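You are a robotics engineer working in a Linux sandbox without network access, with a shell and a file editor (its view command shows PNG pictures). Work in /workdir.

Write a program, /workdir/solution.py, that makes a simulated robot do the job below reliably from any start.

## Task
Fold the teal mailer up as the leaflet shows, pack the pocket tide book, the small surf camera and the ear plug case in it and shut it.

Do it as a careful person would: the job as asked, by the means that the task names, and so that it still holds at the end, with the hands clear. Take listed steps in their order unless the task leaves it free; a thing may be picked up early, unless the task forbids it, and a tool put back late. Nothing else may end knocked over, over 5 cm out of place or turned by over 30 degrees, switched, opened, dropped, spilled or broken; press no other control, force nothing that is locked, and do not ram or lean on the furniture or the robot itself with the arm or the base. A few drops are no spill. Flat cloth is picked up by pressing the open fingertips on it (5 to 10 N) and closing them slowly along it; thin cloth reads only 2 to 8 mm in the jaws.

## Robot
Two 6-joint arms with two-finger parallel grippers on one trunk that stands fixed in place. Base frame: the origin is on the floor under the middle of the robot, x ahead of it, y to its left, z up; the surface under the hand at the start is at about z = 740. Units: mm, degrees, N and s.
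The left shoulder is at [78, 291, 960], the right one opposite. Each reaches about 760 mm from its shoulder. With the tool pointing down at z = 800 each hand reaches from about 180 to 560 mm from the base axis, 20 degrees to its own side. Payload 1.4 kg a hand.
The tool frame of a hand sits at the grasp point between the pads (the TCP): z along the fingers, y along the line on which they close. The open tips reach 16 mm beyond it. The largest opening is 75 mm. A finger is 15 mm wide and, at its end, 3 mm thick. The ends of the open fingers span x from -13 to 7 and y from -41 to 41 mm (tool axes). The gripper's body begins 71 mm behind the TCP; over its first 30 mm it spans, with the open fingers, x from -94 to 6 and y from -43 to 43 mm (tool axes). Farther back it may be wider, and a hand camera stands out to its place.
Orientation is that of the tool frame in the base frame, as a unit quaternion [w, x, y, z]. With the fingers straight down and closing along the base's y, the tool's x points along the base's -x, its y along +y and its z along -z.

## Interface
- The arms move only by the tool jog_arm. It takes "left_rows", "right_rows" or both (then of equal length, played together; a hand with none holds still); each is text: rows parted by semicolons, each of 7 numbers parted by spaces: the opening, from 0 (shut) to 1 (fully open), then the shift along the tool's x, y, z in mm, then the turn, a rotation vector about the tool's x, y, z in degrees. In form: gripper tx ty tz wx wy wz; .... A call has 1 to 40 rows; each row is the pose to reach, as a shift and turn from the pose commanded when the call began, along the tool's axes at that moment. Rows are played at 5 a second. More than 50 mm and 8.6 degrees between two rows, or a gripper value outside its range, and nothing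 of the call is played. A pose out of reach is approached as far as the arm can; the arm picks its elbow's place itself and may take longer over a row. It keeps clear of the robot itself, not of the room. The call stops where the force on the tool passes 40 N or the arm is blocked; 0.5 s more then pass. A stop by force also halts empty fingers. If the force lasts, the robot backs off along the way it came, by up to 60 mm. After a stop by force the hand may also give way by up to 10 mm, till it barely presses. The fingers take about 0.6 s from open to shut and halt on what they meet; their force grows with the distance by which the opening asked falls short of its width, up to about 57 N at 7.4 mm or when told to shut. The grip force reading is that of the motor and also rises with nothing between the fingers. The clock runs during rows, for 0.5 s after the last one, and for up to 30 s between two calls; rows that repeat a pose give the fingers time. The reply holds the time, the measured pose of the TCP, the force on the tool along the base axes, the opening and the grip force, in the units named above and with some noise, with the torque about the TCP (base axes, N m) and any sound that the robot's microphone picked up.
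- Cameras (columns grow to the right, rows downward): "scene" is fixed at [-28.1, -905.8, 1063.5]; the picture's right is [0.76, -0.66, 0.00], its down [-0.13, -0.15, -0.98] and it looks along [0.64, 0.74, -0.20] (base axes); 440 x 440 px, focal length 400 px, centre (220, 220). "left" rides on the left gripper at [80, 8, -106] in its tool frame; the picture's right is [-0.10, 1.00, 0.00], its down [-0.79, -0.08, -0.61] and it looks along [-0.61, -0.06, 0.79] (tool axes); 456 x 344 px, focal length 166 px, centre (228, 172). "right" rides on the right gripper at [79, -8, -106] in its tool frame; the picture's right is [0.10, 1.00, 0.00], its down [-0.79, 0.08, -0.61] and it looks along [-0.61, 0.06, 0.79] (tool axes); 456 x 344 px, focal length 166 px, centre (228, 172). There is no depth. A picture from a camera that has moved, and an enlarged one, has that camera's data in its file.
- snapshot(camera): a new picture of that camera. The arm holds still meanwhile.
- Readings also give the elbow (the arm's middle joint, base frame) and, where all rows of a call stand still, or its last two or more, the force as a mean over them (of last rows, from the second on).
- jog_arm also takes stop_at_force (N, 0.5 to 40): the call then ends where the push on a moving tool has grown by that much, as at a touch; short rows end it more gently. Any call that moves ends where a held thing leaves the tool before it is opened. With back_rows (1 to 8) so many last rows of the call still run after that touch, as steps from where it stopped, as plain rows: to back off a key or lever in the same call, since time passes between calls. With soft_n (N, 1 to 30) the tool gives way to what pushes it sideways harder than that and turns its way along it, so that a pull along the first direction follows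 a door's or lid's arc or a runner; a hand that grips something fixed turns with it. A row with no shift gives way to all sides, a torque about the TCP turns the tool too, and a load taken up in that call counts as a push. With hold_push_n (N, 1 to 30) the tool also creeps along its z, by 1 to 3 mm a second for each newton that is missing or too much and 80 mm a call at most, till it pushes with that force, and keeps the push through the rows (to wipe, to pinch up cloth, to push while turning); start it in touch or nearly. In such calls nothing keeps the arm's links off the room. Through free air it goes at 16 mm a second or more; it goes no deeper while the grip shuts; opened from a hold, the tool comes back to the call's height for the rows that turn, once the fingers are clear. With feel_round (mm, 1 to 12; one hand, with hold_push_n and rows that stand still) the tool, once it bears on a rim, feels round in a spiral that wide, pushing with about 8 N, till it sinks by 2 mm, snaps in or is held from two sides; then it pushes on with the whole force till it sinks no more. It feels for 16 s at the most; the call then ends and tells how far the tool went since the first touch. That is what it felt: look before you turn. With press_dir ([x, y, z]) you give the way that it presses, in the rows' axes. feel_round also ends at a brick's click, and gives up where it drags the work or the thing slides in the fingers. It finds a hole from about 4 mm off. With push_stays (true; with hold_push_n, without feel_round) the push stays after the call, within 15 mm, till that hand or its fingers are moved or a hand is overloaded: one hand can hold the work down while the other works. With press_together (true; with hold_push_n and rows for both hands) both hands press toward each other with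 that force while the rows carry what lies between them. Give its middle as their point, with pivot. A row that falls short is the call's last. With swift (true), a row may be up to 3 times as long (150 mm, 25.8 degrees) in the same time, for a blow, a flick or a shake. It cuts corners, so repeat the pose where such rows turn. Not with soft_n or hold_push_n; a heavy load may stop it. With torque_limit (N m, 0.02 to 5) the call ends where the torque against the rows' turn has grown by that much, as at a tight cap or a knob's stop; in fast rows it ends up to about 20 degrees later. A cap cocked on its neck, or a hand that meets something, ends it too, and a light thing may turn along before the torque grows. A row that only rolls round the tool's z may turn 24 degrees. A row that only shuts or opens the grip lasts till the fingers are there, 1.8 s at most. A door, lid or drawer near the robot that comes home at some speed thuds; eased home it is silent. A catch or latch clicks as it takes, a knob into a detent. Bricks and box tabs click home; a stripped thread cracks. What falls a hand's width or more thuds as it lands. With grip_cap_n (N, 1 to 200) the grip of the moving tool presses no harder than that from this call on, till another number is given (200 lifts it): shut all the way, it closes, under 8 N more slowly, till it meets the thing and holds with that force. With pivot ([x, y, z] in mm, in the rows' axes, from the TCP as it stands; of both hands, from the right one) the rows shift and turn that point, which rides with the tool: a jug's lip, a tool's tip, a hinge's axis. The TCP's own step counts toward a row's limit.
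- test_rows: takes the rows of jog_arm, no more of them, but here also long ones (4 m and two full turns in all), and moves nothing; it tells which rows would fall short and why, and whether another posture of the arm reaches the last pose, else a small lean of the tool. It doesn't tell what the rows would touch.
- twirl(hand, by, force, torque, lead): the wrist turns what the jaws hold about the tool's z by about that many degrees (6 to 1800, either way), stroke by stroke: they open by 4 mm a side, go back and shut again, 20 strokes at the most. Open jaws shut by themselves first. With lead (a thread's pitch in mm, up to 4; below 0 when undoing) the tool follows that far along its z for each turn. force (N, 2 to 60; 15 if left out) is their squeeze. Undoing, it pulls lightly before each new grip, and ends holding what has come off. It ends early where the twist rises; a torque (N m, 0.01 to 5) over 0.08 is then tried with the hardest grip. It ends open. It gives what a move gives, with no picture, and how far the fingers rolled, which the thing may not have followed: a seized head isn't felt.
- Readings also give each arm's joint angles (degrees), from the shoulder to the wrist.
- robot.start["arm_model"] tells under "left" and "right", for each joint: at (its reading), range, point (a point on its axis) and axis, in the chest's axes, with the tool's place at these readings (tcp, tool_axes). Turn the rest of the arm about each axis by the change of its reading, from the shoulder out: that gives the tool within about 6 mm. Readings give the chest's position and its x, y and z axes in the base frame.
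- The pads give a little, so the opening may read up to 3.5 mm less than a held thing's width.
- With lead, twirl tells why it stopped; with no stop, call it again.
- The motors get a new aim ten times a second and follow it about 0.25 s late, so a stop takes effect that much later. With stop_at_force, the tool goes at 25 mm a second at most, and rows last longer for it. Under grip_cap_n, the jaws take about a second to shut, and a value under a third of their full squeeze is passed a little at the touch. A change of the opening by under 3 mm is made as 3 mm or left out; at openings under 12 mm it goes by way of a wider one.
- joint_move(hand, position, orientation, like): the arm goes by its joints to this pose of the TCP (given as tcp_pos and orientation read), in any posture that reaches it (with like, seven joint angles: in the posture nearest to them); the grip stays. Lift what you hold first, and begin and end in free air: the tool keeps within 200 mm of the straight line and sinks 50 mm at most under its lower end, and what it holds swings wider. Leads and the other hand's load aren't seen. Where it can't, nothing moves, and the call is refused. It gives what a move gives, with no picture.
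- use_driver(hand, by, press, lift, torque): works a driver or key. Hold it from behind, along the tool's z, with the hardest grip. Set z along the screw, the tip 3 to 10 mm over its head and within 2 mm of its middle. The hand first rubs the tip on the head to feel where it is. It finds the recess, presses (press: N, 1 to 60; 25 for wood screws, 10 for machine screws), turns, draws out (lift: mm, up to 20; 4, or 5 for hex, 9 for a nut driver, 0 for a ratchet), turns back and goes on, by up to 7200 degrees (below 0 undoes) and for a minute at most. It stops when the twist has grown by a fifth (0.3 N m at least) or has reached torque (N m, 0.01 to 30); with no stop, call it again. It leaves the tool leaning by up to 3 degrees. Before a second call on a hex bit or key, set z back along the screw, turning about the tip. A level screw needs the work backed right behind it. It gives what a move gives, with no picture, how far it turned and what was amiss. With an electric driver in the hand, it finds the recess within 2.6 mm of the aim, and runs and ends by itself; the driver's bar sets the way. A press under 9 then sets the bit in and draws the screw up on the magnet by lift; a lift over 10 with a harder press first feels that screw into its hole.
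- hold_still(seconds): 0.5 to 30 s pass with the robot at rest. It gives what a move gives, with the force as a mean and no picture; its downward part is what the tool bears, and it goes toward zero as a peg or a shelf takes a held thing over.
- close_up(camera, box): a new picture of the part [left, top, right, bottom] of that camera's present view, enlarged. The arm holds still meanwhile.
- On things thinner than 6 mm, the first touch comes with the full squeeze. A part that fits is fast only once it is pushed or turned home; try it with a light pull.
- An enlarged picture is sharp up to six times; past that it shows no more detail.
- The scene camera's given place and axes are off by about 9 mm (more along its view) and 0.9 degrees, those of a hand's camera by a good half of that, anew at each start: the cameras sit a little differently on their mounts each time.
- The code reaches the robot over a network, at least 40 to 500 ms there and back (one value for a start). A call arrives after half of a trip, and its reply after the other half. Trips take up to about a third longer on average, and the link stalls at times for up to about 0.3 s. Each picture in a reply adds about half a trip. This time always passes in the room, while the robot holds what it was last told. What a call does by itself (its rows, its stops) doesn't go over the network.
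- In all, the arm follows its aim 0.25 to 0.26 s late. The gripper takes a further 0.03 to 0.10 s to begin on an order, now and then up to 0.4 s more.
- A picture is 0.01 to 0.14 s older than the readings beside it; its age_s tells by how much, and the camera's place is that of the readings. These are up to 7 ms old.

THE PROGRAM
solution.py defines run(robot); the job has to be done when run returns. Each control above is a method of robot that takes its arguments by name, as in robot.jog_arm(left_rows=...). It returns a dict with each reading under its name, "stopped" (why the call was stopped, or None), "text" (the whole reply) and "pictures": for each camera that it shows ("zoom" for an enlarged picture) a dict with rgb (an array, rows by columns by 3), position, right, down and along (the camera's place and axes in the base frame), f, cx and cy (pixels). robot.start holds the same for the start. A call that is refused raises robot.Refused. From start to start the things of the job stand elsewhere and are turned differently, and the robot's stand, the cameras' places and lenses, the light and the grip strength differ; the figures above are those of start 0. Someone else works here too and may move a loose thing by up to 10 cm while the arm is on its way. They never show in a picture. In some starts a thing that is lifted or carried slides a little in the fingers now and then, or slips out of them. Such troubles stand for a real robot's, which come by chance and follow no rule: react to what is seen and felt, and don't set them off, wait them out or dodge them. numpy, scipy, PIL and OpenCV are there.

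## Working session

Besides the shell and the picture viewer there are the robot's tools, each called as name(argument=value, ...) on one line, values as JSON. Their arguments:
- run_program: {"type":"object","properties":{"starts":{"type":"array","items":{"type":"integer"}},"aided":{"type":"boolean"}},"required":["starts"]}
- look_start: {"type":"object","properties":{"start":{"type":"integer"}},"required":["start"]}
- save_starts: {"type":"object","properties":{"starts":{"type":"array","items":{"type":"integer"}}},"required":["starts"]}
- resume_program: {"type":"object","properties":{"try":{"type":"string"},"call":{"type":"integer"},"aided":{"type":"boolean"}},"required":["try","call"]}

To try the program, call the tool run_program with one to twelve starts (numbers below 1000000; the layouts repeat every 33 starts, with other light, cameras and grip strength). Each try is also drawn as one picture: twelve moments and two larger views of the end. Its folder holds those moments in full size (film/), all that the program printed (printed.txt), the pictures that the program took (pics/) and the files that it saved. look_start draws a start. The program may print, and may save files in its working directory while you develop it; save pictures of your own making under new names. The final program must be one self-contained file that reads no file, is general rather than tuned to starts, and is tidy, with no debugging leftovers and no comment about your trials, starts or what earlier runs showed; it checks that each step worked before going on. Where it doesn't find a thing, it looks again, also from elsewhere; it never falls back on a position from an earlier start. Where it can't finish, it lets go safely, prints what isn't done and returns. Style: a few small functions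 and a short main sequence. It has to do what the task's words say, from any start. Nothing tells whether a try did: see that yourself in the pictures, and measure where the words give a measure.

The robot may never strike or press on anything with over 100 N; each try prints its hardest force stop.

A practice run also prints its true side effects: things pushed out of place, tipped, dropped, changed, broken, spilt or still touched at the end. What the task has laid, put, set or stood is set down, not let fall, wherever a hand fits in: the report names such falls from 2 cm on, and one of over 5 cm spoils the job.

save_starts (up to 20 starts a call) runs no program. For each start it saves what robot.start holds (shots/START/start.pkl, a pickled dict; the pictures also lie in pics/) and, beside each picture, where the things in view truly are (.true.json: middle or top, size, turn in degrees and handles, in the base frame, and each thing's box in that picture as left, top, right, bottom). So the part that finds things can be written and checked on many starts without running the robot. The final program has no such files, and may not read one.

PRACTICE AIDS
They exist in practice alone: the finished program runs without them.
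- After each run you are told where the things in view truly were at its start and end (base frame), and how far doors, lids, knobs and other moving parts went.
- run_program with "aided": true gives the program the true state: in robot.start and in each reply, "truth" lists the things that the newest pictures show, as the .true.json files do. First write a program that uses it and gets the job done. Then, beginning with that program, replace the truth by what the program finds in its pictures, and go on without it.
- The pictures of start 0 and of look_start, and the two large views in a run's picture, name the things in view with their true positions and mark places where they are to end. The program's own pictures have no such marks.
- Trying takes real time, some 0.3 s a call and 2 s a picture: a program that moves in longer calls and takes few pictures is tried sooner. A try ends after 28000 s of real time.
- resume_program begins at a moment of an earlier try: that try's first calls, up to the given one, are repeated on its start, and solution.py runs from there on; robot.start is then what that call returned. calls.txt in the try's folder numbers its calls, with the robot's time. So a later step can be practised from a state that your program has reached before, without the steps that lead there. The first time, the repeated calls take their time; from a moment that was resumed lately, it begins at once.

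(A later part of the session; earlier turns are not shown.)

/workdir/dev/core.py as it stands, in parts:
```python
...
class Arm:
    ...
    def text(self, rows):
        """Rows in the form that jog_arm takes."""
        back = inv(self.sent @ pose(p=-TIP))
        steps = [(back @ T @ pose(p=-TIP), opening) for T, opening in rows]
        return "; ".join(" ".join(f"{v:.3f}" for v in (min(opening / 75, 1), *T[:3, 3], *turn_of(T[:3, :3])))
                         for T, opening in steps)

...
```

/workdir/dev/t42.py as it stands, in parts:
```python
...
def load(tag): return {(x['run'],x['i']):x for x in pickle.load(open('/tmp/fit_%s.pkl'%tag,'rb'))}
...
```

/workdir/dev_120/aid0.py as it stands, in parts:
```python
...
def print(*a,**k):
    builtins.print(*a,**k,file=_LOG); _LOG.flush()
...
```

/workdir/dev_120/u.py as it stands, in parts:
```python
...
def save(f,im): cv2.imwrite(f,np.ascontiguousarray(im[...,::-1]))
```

View /workdir/v/f336.png

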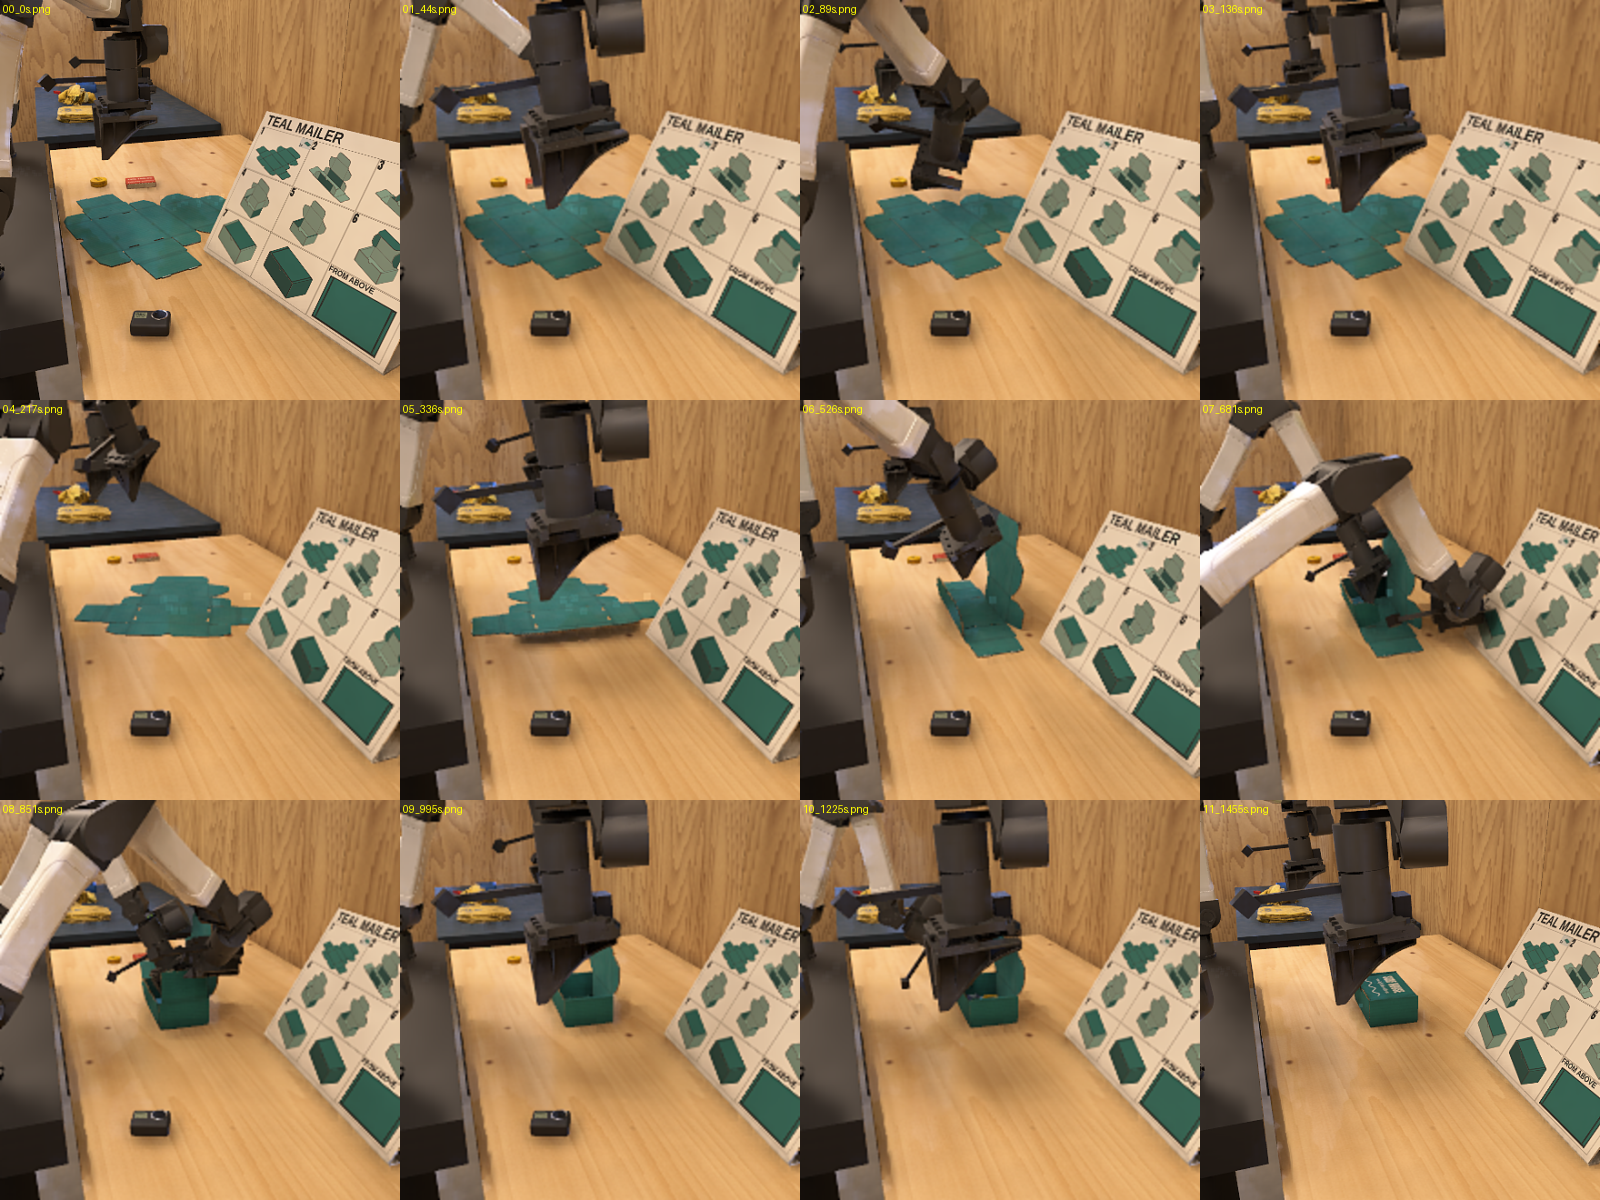

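```bash
cd /workdir; ls shots | wc -l; python3 - <<'E'
import glob
from PIL import Image, ImageDraw
W=Image.new('RGB',(11*145,3*145))
W=Image.new('RGB',(7*230,5*230))
for s in range(33):
    im=Image.open('shots/%d/pics/000_scene.png'%s).convert('RGB').resize((230,230)); ImageDraw.Draw(im).text((3,3),str(s),fill='yellow'); W.paste(im,(230*(s%7),230*(s//7)))
W.save('v/all33.png')
E
```

```text
40
```

View /workdir/v/all33.png

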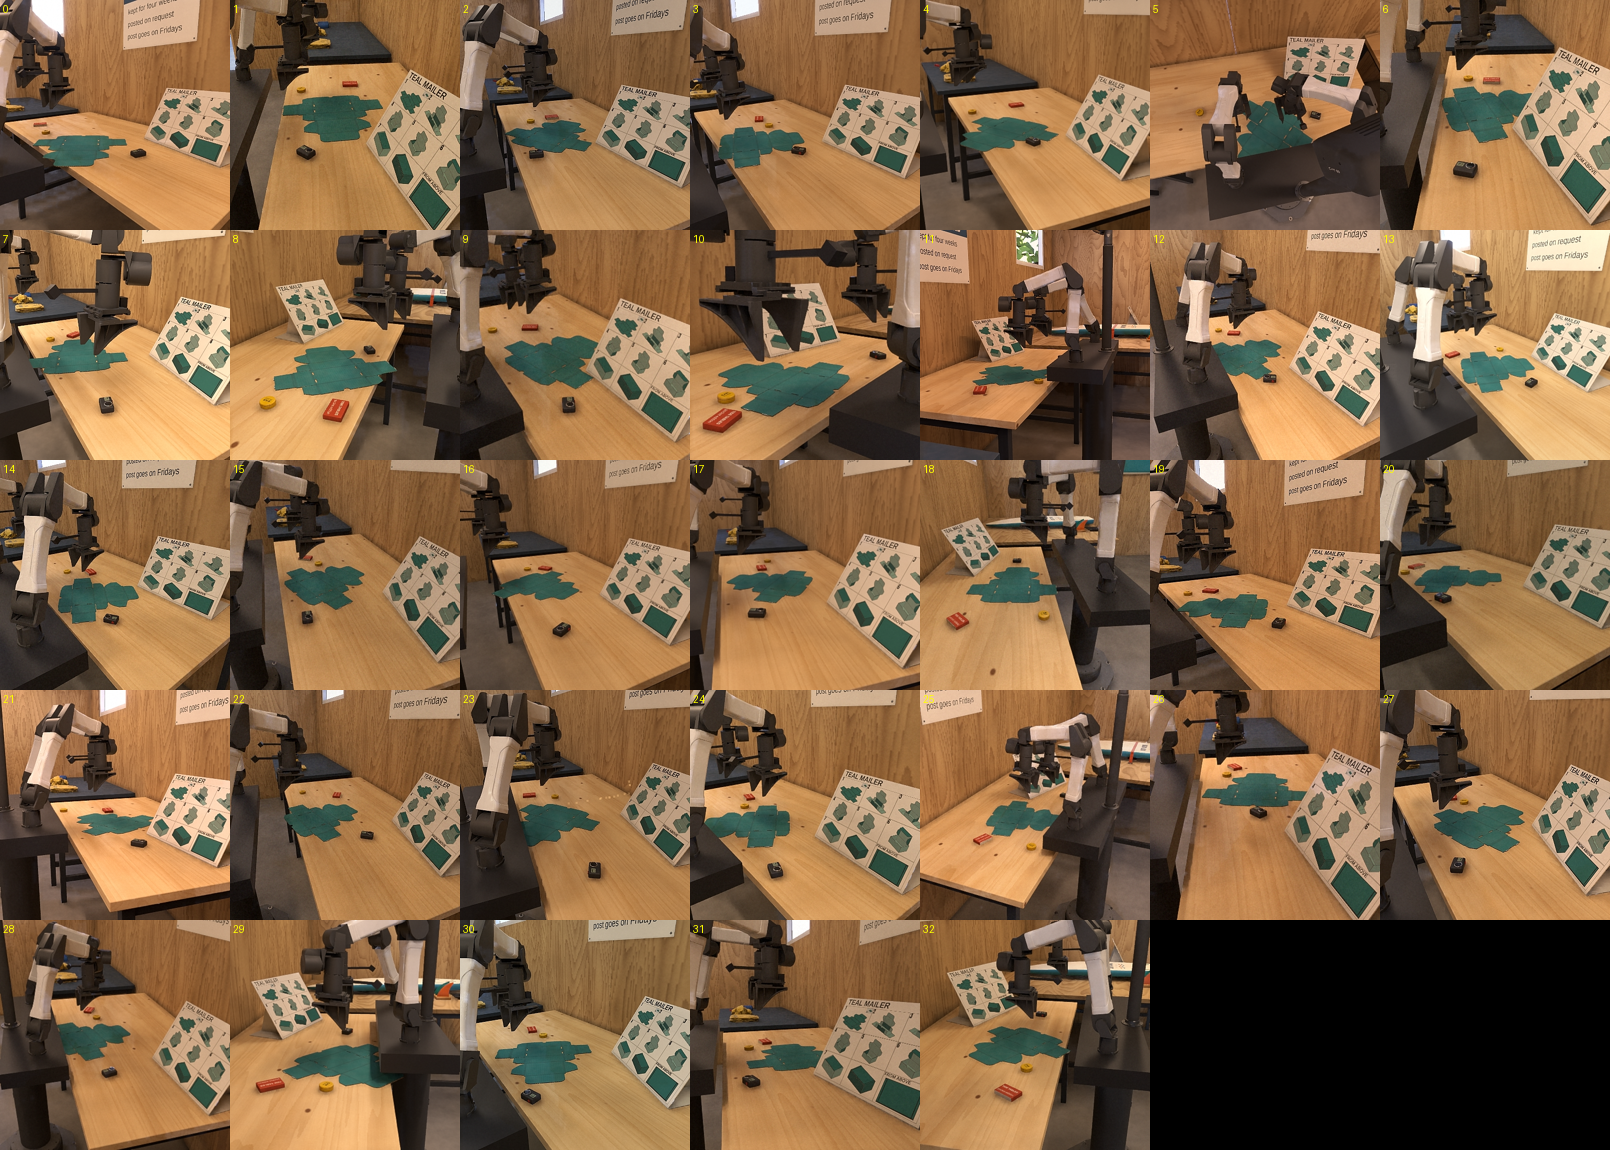

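```bash
cd /workdir; cat runs/137_start339/pics/000_scene.json; echo; python3 - <<'E'
from PIL import Image
im=Image.open('runs/137_start339/film/11_1644s.png').crop((320,40,520,340)).resize((800,1200),Image.BICUBIC); im.save('v/lf.png')
E
```

```text
{"position": [16.6, -942.5, 1302.1], "right": [0.8554, -0.518, 0.0], "down": [-0.2754, -0.4548, -0.8469], "along": [0.4387, 0.7244, -0.5317], "f": 530.8, "cx": 220.0, "cy": 220.0, "age_s": 0.09}
```

View /workdir/v/lf.png

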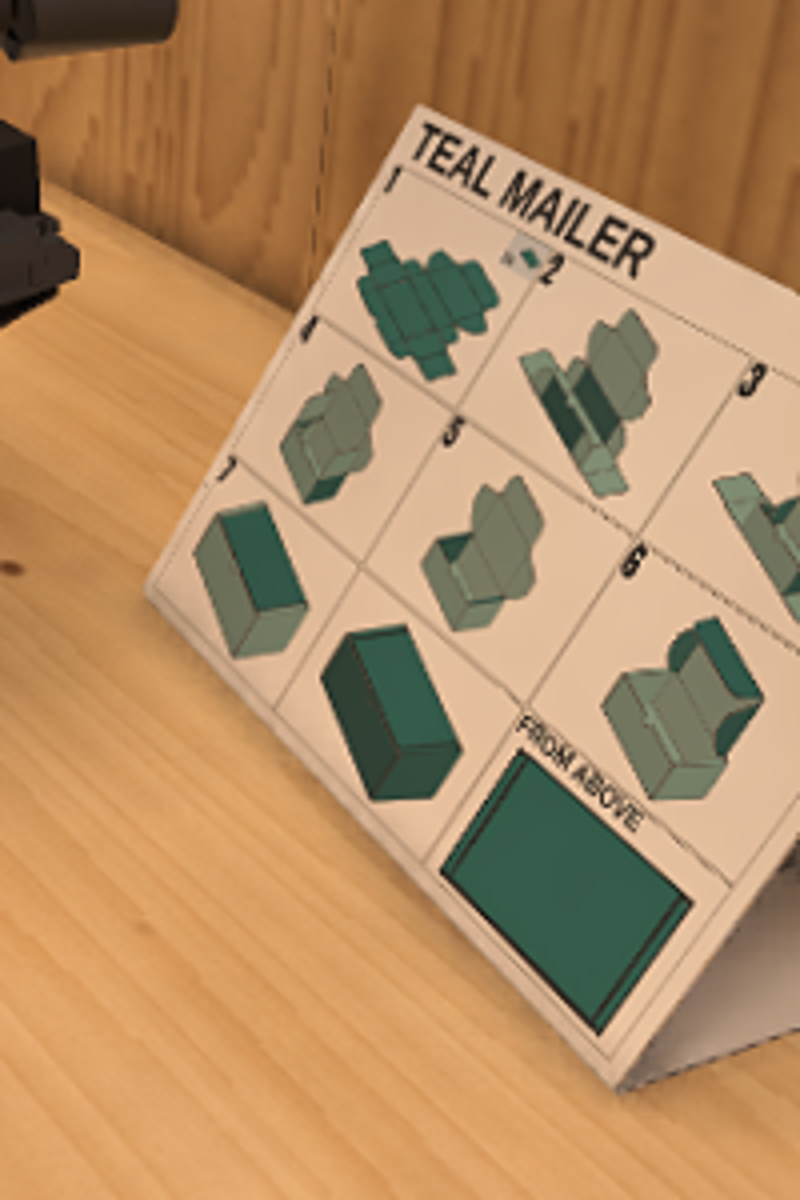

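```bash
mkdir -p /workdir/dev && cd /workdir && cat > dev/leaf.py <<'E'
import sys,glob,json,os,numpy as np,cv2
from scipy.optimize import least_squares
def cam(d):
    j=json.load(open(d+'/pics/000_scene.json')); return np.array(j['position']),np.array([j['right'],j['down'],j['along']]),j['f']*400/440
def frame(f): return cv2.imread(f)[:,120:520]
def proj(c,P):
    q=(P-c[0])@c[1].T; return q[...,:2]/q[...,2:]*c[2]+199.5
def ray(c,uv): return np.array([(uv[0]-199.5)/c[2],(uv[1]-199.5)/c[2],1])@c[1]
c0=cam('/workdir/runs/137_start339')
px=lambda u,v:(200+u/4-0.5,40+v/4-0.5)
def ontab(uv,z=742):
    r=ray(c0,uv); return c0[0]+r*(z-c0[0][2])/r[2]
BL,BR=ontab(px(145,592)),ontab(px(620,1088)); ex=(BR-BL)/np.linalg.norm(BR-BL); W=np.linalg.norm(BR-BL)
r=ray(c0,px(419,104)); TL=c0[0]+r*((BL-c0[0])@ex)/(r@ex); H=np.linalg.norm(TL-BL); lean=np.arcsin((TL-BL)[2]/H)
def pts(p,st):
    a=np.radians(p[2]); ex=np.array([np.cos(a),np.sin(a),0]); n=np.array([-ex[1],ex[0],0]); up=n*np.cos(lean)+np.array([0,0,np.sin(lean)])
    st=np.asarray(st,float); return np.array([p[0],p[1],742+H/2*np.sin(lean)])+(st[...,:1]-W/2)*ex+(st[...,1:]-H/2)*up
mid=BL+(BR-BL)/2+(TL-BL)/2; p0=[mid[0],mid[1],np.degrees(np.arctan2(ex[1],ex[0]))]
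S,T=np.meshgrid(np.arange(0,W,2.),np.arange(0,H,2.)); ST=np.stack([S,T],-1)
def rect(c,im,p):
    uv=proj(c,pts(p,ST)).astype('f4'); g=cv2.cvtColor(im,cv2.COLOR_BGR2GRAY).astype('f4')
    ok=(uv>1).all(-1)&(uv<398).all(-1); return cv2.remap(g,uv[...,0],uv[...,1],cv2.INTER_LINEAR),ok
TP,TOK=rect(c0,frame('/workdir/runs/137_start339/film/11_1644s.png'),p0)
def score(c,im,p,b):
    g,ok=rect(c,im,p); ok=ok&TOK
    if ok.sum()<0.3*TOK.sum(): return -1
    a=cv2.GaussianBlur(g,(0,0),b)[ok]; t=cv2.GaussianBlur(TP,(0,0),b)[ok]
    return np.corrcoef(a,t)[0,1]
def fit(c,im,p=None):
    from scipy.optimize import minimize
    if p is None:
        cand=sorted([(score(c,im,[x,y,a],5),x,y,a) for x in range(560,900,20) for y in range(-560,-200,24) for a in (-90,-105,-75)],reverse=True)[:4]
        cand=[k[1:] for k in cand]
    else: cand=[np.array(p)+d for d in ([0,0,0],[20,0,4],[40,0,8],[20,0,-4],[20,-20,0])]
    best=None
    for q in cand:
        for b in (4,1):
            q=np.array(q,float); r=minimize(lambda p:-score(c,im,p,b),q,method='Nelder-Mead',options=dict(xatol=.2,fatol=1e-4,initial_simplex=q+np.array([[0,0,0],[b*2,0,0],[0,b*2,0],[0,0,b]]))); q=r.x
        if best is None or r.fun<best.fun: best=r
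    return best.x,-best.fun
def one(d):
    c=cam(d); fs=sorted(glob.glob(d+'/film/*.png'))
    a,sa=fit(c,frame(fs[0])); b,sb=fit(c,frame(fs[-1]),a)
    bl=pts(a,[0,0]); s=int(d.split('start')[-1])
    return '%s L%2d start %s (%.2f) corner %s  moved %5.1f mm %5.1f deg (%.2f)'%(os.path.basename(d),s%33,np.round(a),sa,np.round(bl[:2]),np.hypot(*(b-a)[:2]),(b-a)[2],sb)
if __name__=='__main__':
    print(BL,BR,TL,W,H,np.degrees(lean),p0)
    from multiprocessing import Pool
    ds=sum([sorted(glob.glob('/workdir/runs/%s_start*'%n)) for n in sys.argv[1:]],[])
    with Pool(4) as P:
        for l in P.imap(one,ds): print(l,flush=True)
E
nproc; time OMP_NUM_THREADS=1 python3 dev/leaf.py 137 135 134 133 131
```

```text
2
[ 575.78877707 -178.21127973  742.        ] [ 516.15544446 -594.52628127  742.        ] [ 722.26745699 -199.19301666 1003.54746689] 420.56428148561184 300.50509877774914 60.50044237828067 [np.float64(619.2114507285286), np.float64(-396.859648962985), np.float64(-98.15164871625569)]
137_start329 L32 start [ 696. -340. -109.] (0.92) corner [ 694. -117.]  moved   0.3 mm  -0.1 deg (0.92)
137_start330 L 0 start [ 910. -517. -101.] (0.82) corner [ 878. -296.]  moved   0.8 mm  -0.0 deg (0.82)
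137_start331 L 1 start [ 676. -291.  -76.] (0.91) corner [ 553. -105.]  moved  43.0 mm -10.2 deg (0.90)
137_start332 L 2 start [ 727. -346.  -78.] (0.96) corner [ 611. -156.]  moved   0.1 mm  -0.0 deg (0.97)
137_start333 L 3 start [ 794. -229.  -83.] (0.87) corner [695. -30.]  moved   2.9 mm  -0.3 deg (0.92)
137_start334 L 4 start [ 765. -421.  -92.] (0.97) corner [ 699. -208.]  moved   0.1 mm   0.0 deg (0.97)
137_start335 L 5 start [ 608. -304. -105.] (0.97) corner [590. -82.]  moved  11.3 mm  -1.9 deg (0.97)
137_start336 L 6 start [ 572. -295.  -74.] (0.99) corner [ 444. -112.]  moved  86.0 mm -17.7 deg (1.00)
137_start337 L 7 start [ 719. -334.  -99.] (0.98) corner [ 678. -115.]  moved   0.0 mm   0.0 deg (0.99)
137_start338 L 8 start [ 817. -276.  -98.] (0.98) corner [772. -58.]  moved   2.1 mm  -0.5 deg (0.98)
137_start339 L 9 start [ 585. -425.  -89.] (0.99) corner [ 508. -216.]  moved  44.1 mm  -9.0 deg (1.00)
137_start340 L10 start [ 734. -235. -101.] (0.97) corner [701. -14.]  moved   0.1 mm   0.0 deg (0.97)
135_start302 L 5 start [ 579. -222. -102.] (0.79) corner [550.  -1.]  moved   9.6 mm  -1.8 deg (0.84)
135_start305 L 8 start [ 843. -267.  -96.] (0.87) corner [792. -50.]  moved   3.2 mm  -1.1 deg (0.87)
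135_start312 L15 start [ 733. -394.  -92.] (0.92) corner [ 667. -181.]  moved   0.0 mm   0.0 deg (0.92)
135_start318 L21 start [ 711. -348.  -81.] (0.88) corner [ 604. -152.]  moved   2.4 mm  -0.7 deg (0.91)
135_start319 L22 start [ 846. -300.  -99.] (0.95) corner [806. -81.]  moved   0.1 mm  -0.0 deg (0.95)
135_start321 L24 start [ 628. -470.  -93.] (0.96) corner [ 565. -256.]  moved   0.1 mm   0.0 deg (0.96)
135_start323 L26 start [ 613. -293.  -76.] (0.70) corner [ 489. -108.]  moved  91.8 mm -16.0 deg (0.71)
135_start324 L27 start [ 717. -412. -112.] (0.78) corner [ 728. -190.]  moved   0.1 mm   0.0 deg (0.78)
135_start325 L28 start [ 668. -463.  -85.] (0.98) corner [ 575. -260.]  moved   0.2 mm   0.0 deg (0.98)
135_start326 L29 start [ 558. -173. -106.] (0.72) corner [543.  49.]  moved   0.9 mm  -0.3 deg (0.79)
135_start327 L30 start [ 747. -416. -112.] (0.94) corner [ 758. -194.]  moved   0.1 mm  -0.0 deg (0.94)
135_start328 L31 start [ 626. -433.  -76.] (0.99) corner [ 503. -247.]  moved 104.0 mm -21.3 deg (0.99)
134_start312 L15 start [ 733. -394.  -92.] (0.92) corner [ 667. -181.]  moved   0.0 mm   0.0 deg (0.92)
134_start313 L16 start [ 831. -377.  -90.] (0.95) corner [ 758. -166.]  moved   0.1 mm   0.0 deg (0.95)
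134_start314 L17 start [ 681. -327.  -86.] (0.95) corner [ 594. -122.]  moved   0.1 mm  -0.0 deg (0.95)
134_start315 L18 start [ 690. -311. -104.] (0.99) corner [670. -90.]  moved   0.3 mm  -0.0 deg (0.99)
134_start316 L19 start [ 805. -357.  -90.] (0.62) corner [ 732. -146.]  moved   3.7 mm   0.6 deg (0.31)
134_start317 L20 start [ 727. -337.  -99.] (0.97) corner [ 686. -118.]  moved   0.0 mm  -0.0 deg (0.98)
134_start318 L21 start [ 711. -348.  -81.] (0.88) corner [ 604. -152.]  moved   0.8 mm  -0.0 deg (0.91)
134_start319 L22 start [ 846. -300.  -99.] (0.95) corner [806. -81.]  moved   0.0 mm   0.0 deg (0.95)
134_start320 L23 start [ 739. -196.  -98.] (0.98) corner [695.  22.]  moved   0.1 mm   0.0 deg (0.98)
134_start321 L24 start [ 628. -470.  -93.] (0.96) corner [ 565. -256.]  moved   0.2 mm   0.0 deg (0.96)
134_start322 L25 start [ 520. -376. -106.] (0.95) corner [ 507. -154.]  moved  68.9 mm  -6.6 deg (0.96)
133_start300 L 3 start [ 848. -208.  -83.] (0.87) corner [750.  -8.]  moved   0.0 mm   0.0 deg (0.87)
133_start301 L 4 start [ 764. -413.  -93.] (0.96) corner [ 700. -200.]  moved   0.1 mm   0.0 deg (0.96)
133_start302 L 5 start [ 579. -222. -102.] (0.79) corner [550.  -1.]  moved  10.2 mm  -1.9 deg (0.84)
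133_start303 L 6 start [ 580. -293.  -75.] (0.99) corner [ 454. -109.]  moved  78.7 mm -13.9 deg (0.56)
133_start304 L 7 start [ 747. -379. -100.] (0.97) corner [ 713. -159.]  moved   6.8 mm   2.1 deg (0.35)
133_start305 L 8 start [ 843. -267.  -96.] (0.87) corner [792. -50.]  moved   2.1 mm  -0.6 deg (0.87)
133_start306 L 9 start [ 607. -402.  -87.] (0.83) corner [ 524. -196.]  moved   7.8 mm  -1.6 deg (0.84)
133_start307 L10 start [ 775. -211.  -98.] (0.97) corner [732.   8.]  moved   0.0 mm  -0.0 deg (0.97)
133_start308 L11 start [ 808. -280.  -99.] (0.46) corner [768. -61.]  moved  11.5 mm  -1.4 deg (0.50)
133_start309 L12 start [ 595. -390.  -85.] (0.84) corner [ 502. -187.]  moved  22.9 mm  -5.0 deg (0.85)
133_start310 L13 start [ 841. -245.  -99.] (0.95) corner [800. -26.]  moved   0.1 mm  -0.0 deg (0.95)
133_start311 L14 start [ 799. -233.  -86.] (0.93) corner [710. -29.]  moved   0.4 mm  -0.0 deg (0.93)
131_start200 L 2 start [ 701. -362.  -77.] (0.96) corner [ 583. -173.]  moved   0.0 mm  -0.0 deg (0.97)
131_start202 L 4 start [ 807. -393.  -91.] (0.83) corner [ 737. -182.]  moved   0.3 mm   0.1 deg (0.83)
131_start204 L 6 start [ 576. -289.  -75.] (0.99) corner [ 449. -105.]  moved  93.4 mm -16.3 deg (0.99)
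131_start205 L 7 start [ 756. -346.  -98.] (0.89) corner [ 711. -128.]  moved   2.8 mm   1.0 deg (0.46)
131_start207 L 9 start [ 575. -419.  -90.] (0.95) corner [ 502. -209.]  moved   7.1 mm  -1.7 deg (0.96)
131_start208 L10 start [ 753. -320.  -95.] (0.70) corner [ 698. -104.]  moved   0.2 mm   0.1 deg (0.70)
131_start209 L11 start [ 786. -405. -103.] (0.84) corner [ 761. -184.]  moved   0.0 mm  -0.0 deg (0.84)
131_start210 L12 start [ 626. -370.  -83.] (0.84) corner [ 528. -170.]  moved  32.2 mm  -7.4 deg (0.84)
131_start212 L14 start [ 790. -257.  -87.] (0.99) corner [707. -50.]  moved   0.1 mm  -0.0 deg (1.00)
131_start213 L15 start [ 748. -420.  -94.] (0.99) corner [ 689. -205.]  moved   0.0 mm   0.0 deg (1.00)
131_start214 L16 start [ 806. -408.  -91.] (0.99) corner [ 737. -196.]  moved   0.2 mm  -0.0 deg (0.99)
131_start215 L17 start [ 696. -285.  -84.] (0.86) corner [600. -84.]  moved   0.1 mm  -0.0 deg (0.86)
real	3m29.167s
user	6m0.243s
sys	0m48.870s
```

```bash
cd /workdir
python3 - <<'E'
from PIL import Image, ImageDraw
W=Image.new('RGB',(1500,1000))
for k,(s,box) in enumerate([(8,(70,70,240,240)),(18,(20,90,190,260)),(32,(30,70,200,240)),(29,(20,80,190,250)),(4,(270,120,440,350)),(2,(270,150,440,380))]):
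    im=Image.open('shots/%d/pics/000_scene.png'%s).convert('RGB').crop(box); im=im.resize((500*im.width//im.height,500),Image.BICUBIC); W.paste(im,(500*(k%3),500*(k//3)))
W.save('v/lf.png')
E
wc -l dev/{core,model,vis,survey,fold,slide,items,lid,main,aid}.py; cat dev/mk.sh; cat dev/fin.py
```

```text
  288 dev/core.py
   89 dev/model.py
  259 dev/vis.py
   91 dev/survey.py
  242 dev/fold.py
   75 dev/slide.py
  155 dev/items.py
  115 dev/lid.py
  327 dev/main.py
  151 dev/aid.py
 1792 total
#!/bin/sh
# mk.sh "python statements that set CONFIG" [extra file]
cd /workdir/dev; cat core.py model.py vis.py survey.py aid.py fold.py slide.py items.py lid.py main.py $2 > ../solution.py; printf '%s\nrun = guarded(run)\n' "CONFIG.update($1)" >> ../solution.py; python3 -m py_compile ../solution.py
"""builds the final, hook-free solution.py"""
import re,ast,sys
parts=[open('/workdir/dev/%s.py'%n).read().strip('\n') for n in 'core model vis survey fold slide items lid main'.split()]
s='\n\n\n'.join(parts)+'\n'
def sub(a,b):
    global s
    assert s.count(a)==1,a
    s=s.replace(a,b)
sub('''        reply = self.robot.hold_still(seconds=seconds)
        self.read(reply)
''','''        self.read(self.robot.hold_still(seconds=seconds))
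''')
sub(' from watch(reply, list(plans))','')
sub('return view if keep(view, reply) else view','return view')
sub('compare(self, views, fit_mailer(views, self.mailer, self.coming))','fit_mailer(views, self.mailer, self.coming)')
sub('staged(job, steps(job))','steps(job)')
s,n=re.subn(r'note\("TROUBLE".*','print("Trouble:", trouble)',s); assert n==1
sub('note("AGAIN", what)','print(f"Step not achieved at attempt {self.tries + 1}: {what}")')
sub('''    found = lies_in(name, job.arms[0], Station(job.see()), job.wood)
    for each in SIZES if name == "camera" else (): item_truth(job, each, None)
    return found
''','''    return lies_in(name, job.arms[0], Station(job.see()), job.wood)
''')
s=re.sub(r'^ +(note|watch|surveyed|item_truth)\(.*\n','',s,flags=re.M)
s='''"""Fold the teal mailer up, pack the tide book, the ear plug case and the surf camera in it, and shut it.

The hand cameras find the flat blank, whose known shape also serves to calibrate both arms. One hand then holds the
mailer down while the other bends each crease past square, since the card springs back. After each step a model of
the mailer is fitted to new pictures, and the step is repeated till its folds measure as they should.
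"""
'''+s
s=re.sub(r'\n{4,}','\n\n\n',s)
tree=ast.parse(s)
import builtins
defined=set(dir(builtins)); used={}
for node in ast.walk(tree):
    if isinstance(node,(ast.FunctionDef,ast.ClassDef)): defined.add(node.name)
    elif isinstance(node,ast.arg): defined.add(node.arg)
    elif isinstance(node,ast.alias): defined.add(node.asname or node.name)
    elif isinstance(node,ast.ExceptHandler) and node.name: defined.add(node.name)
    elif isinstance(node,ast.Name):
        if isinstance(node.ctx,ast.Store): defined.add(node.id)
        else: used[node.id]=1
    elif isinstance(node,ast.Attribute) and isinstance(node.ctx,ast.Load): used.setdefault('.'+node.attr,1)
print('undefined',[n for n in used if n[0]!='.' and n not in defined])
print('unused',[n for n in defined-set(dir(builtins)) if n not in used and '.'+n not in used])
print(len(s.split('\n')),'lines, longest',max(map(len,s.split('\n'))))
open(sys.argv[1] if len(sys.argv)>1 else '/workdir/solution.py','w').write(s)
```

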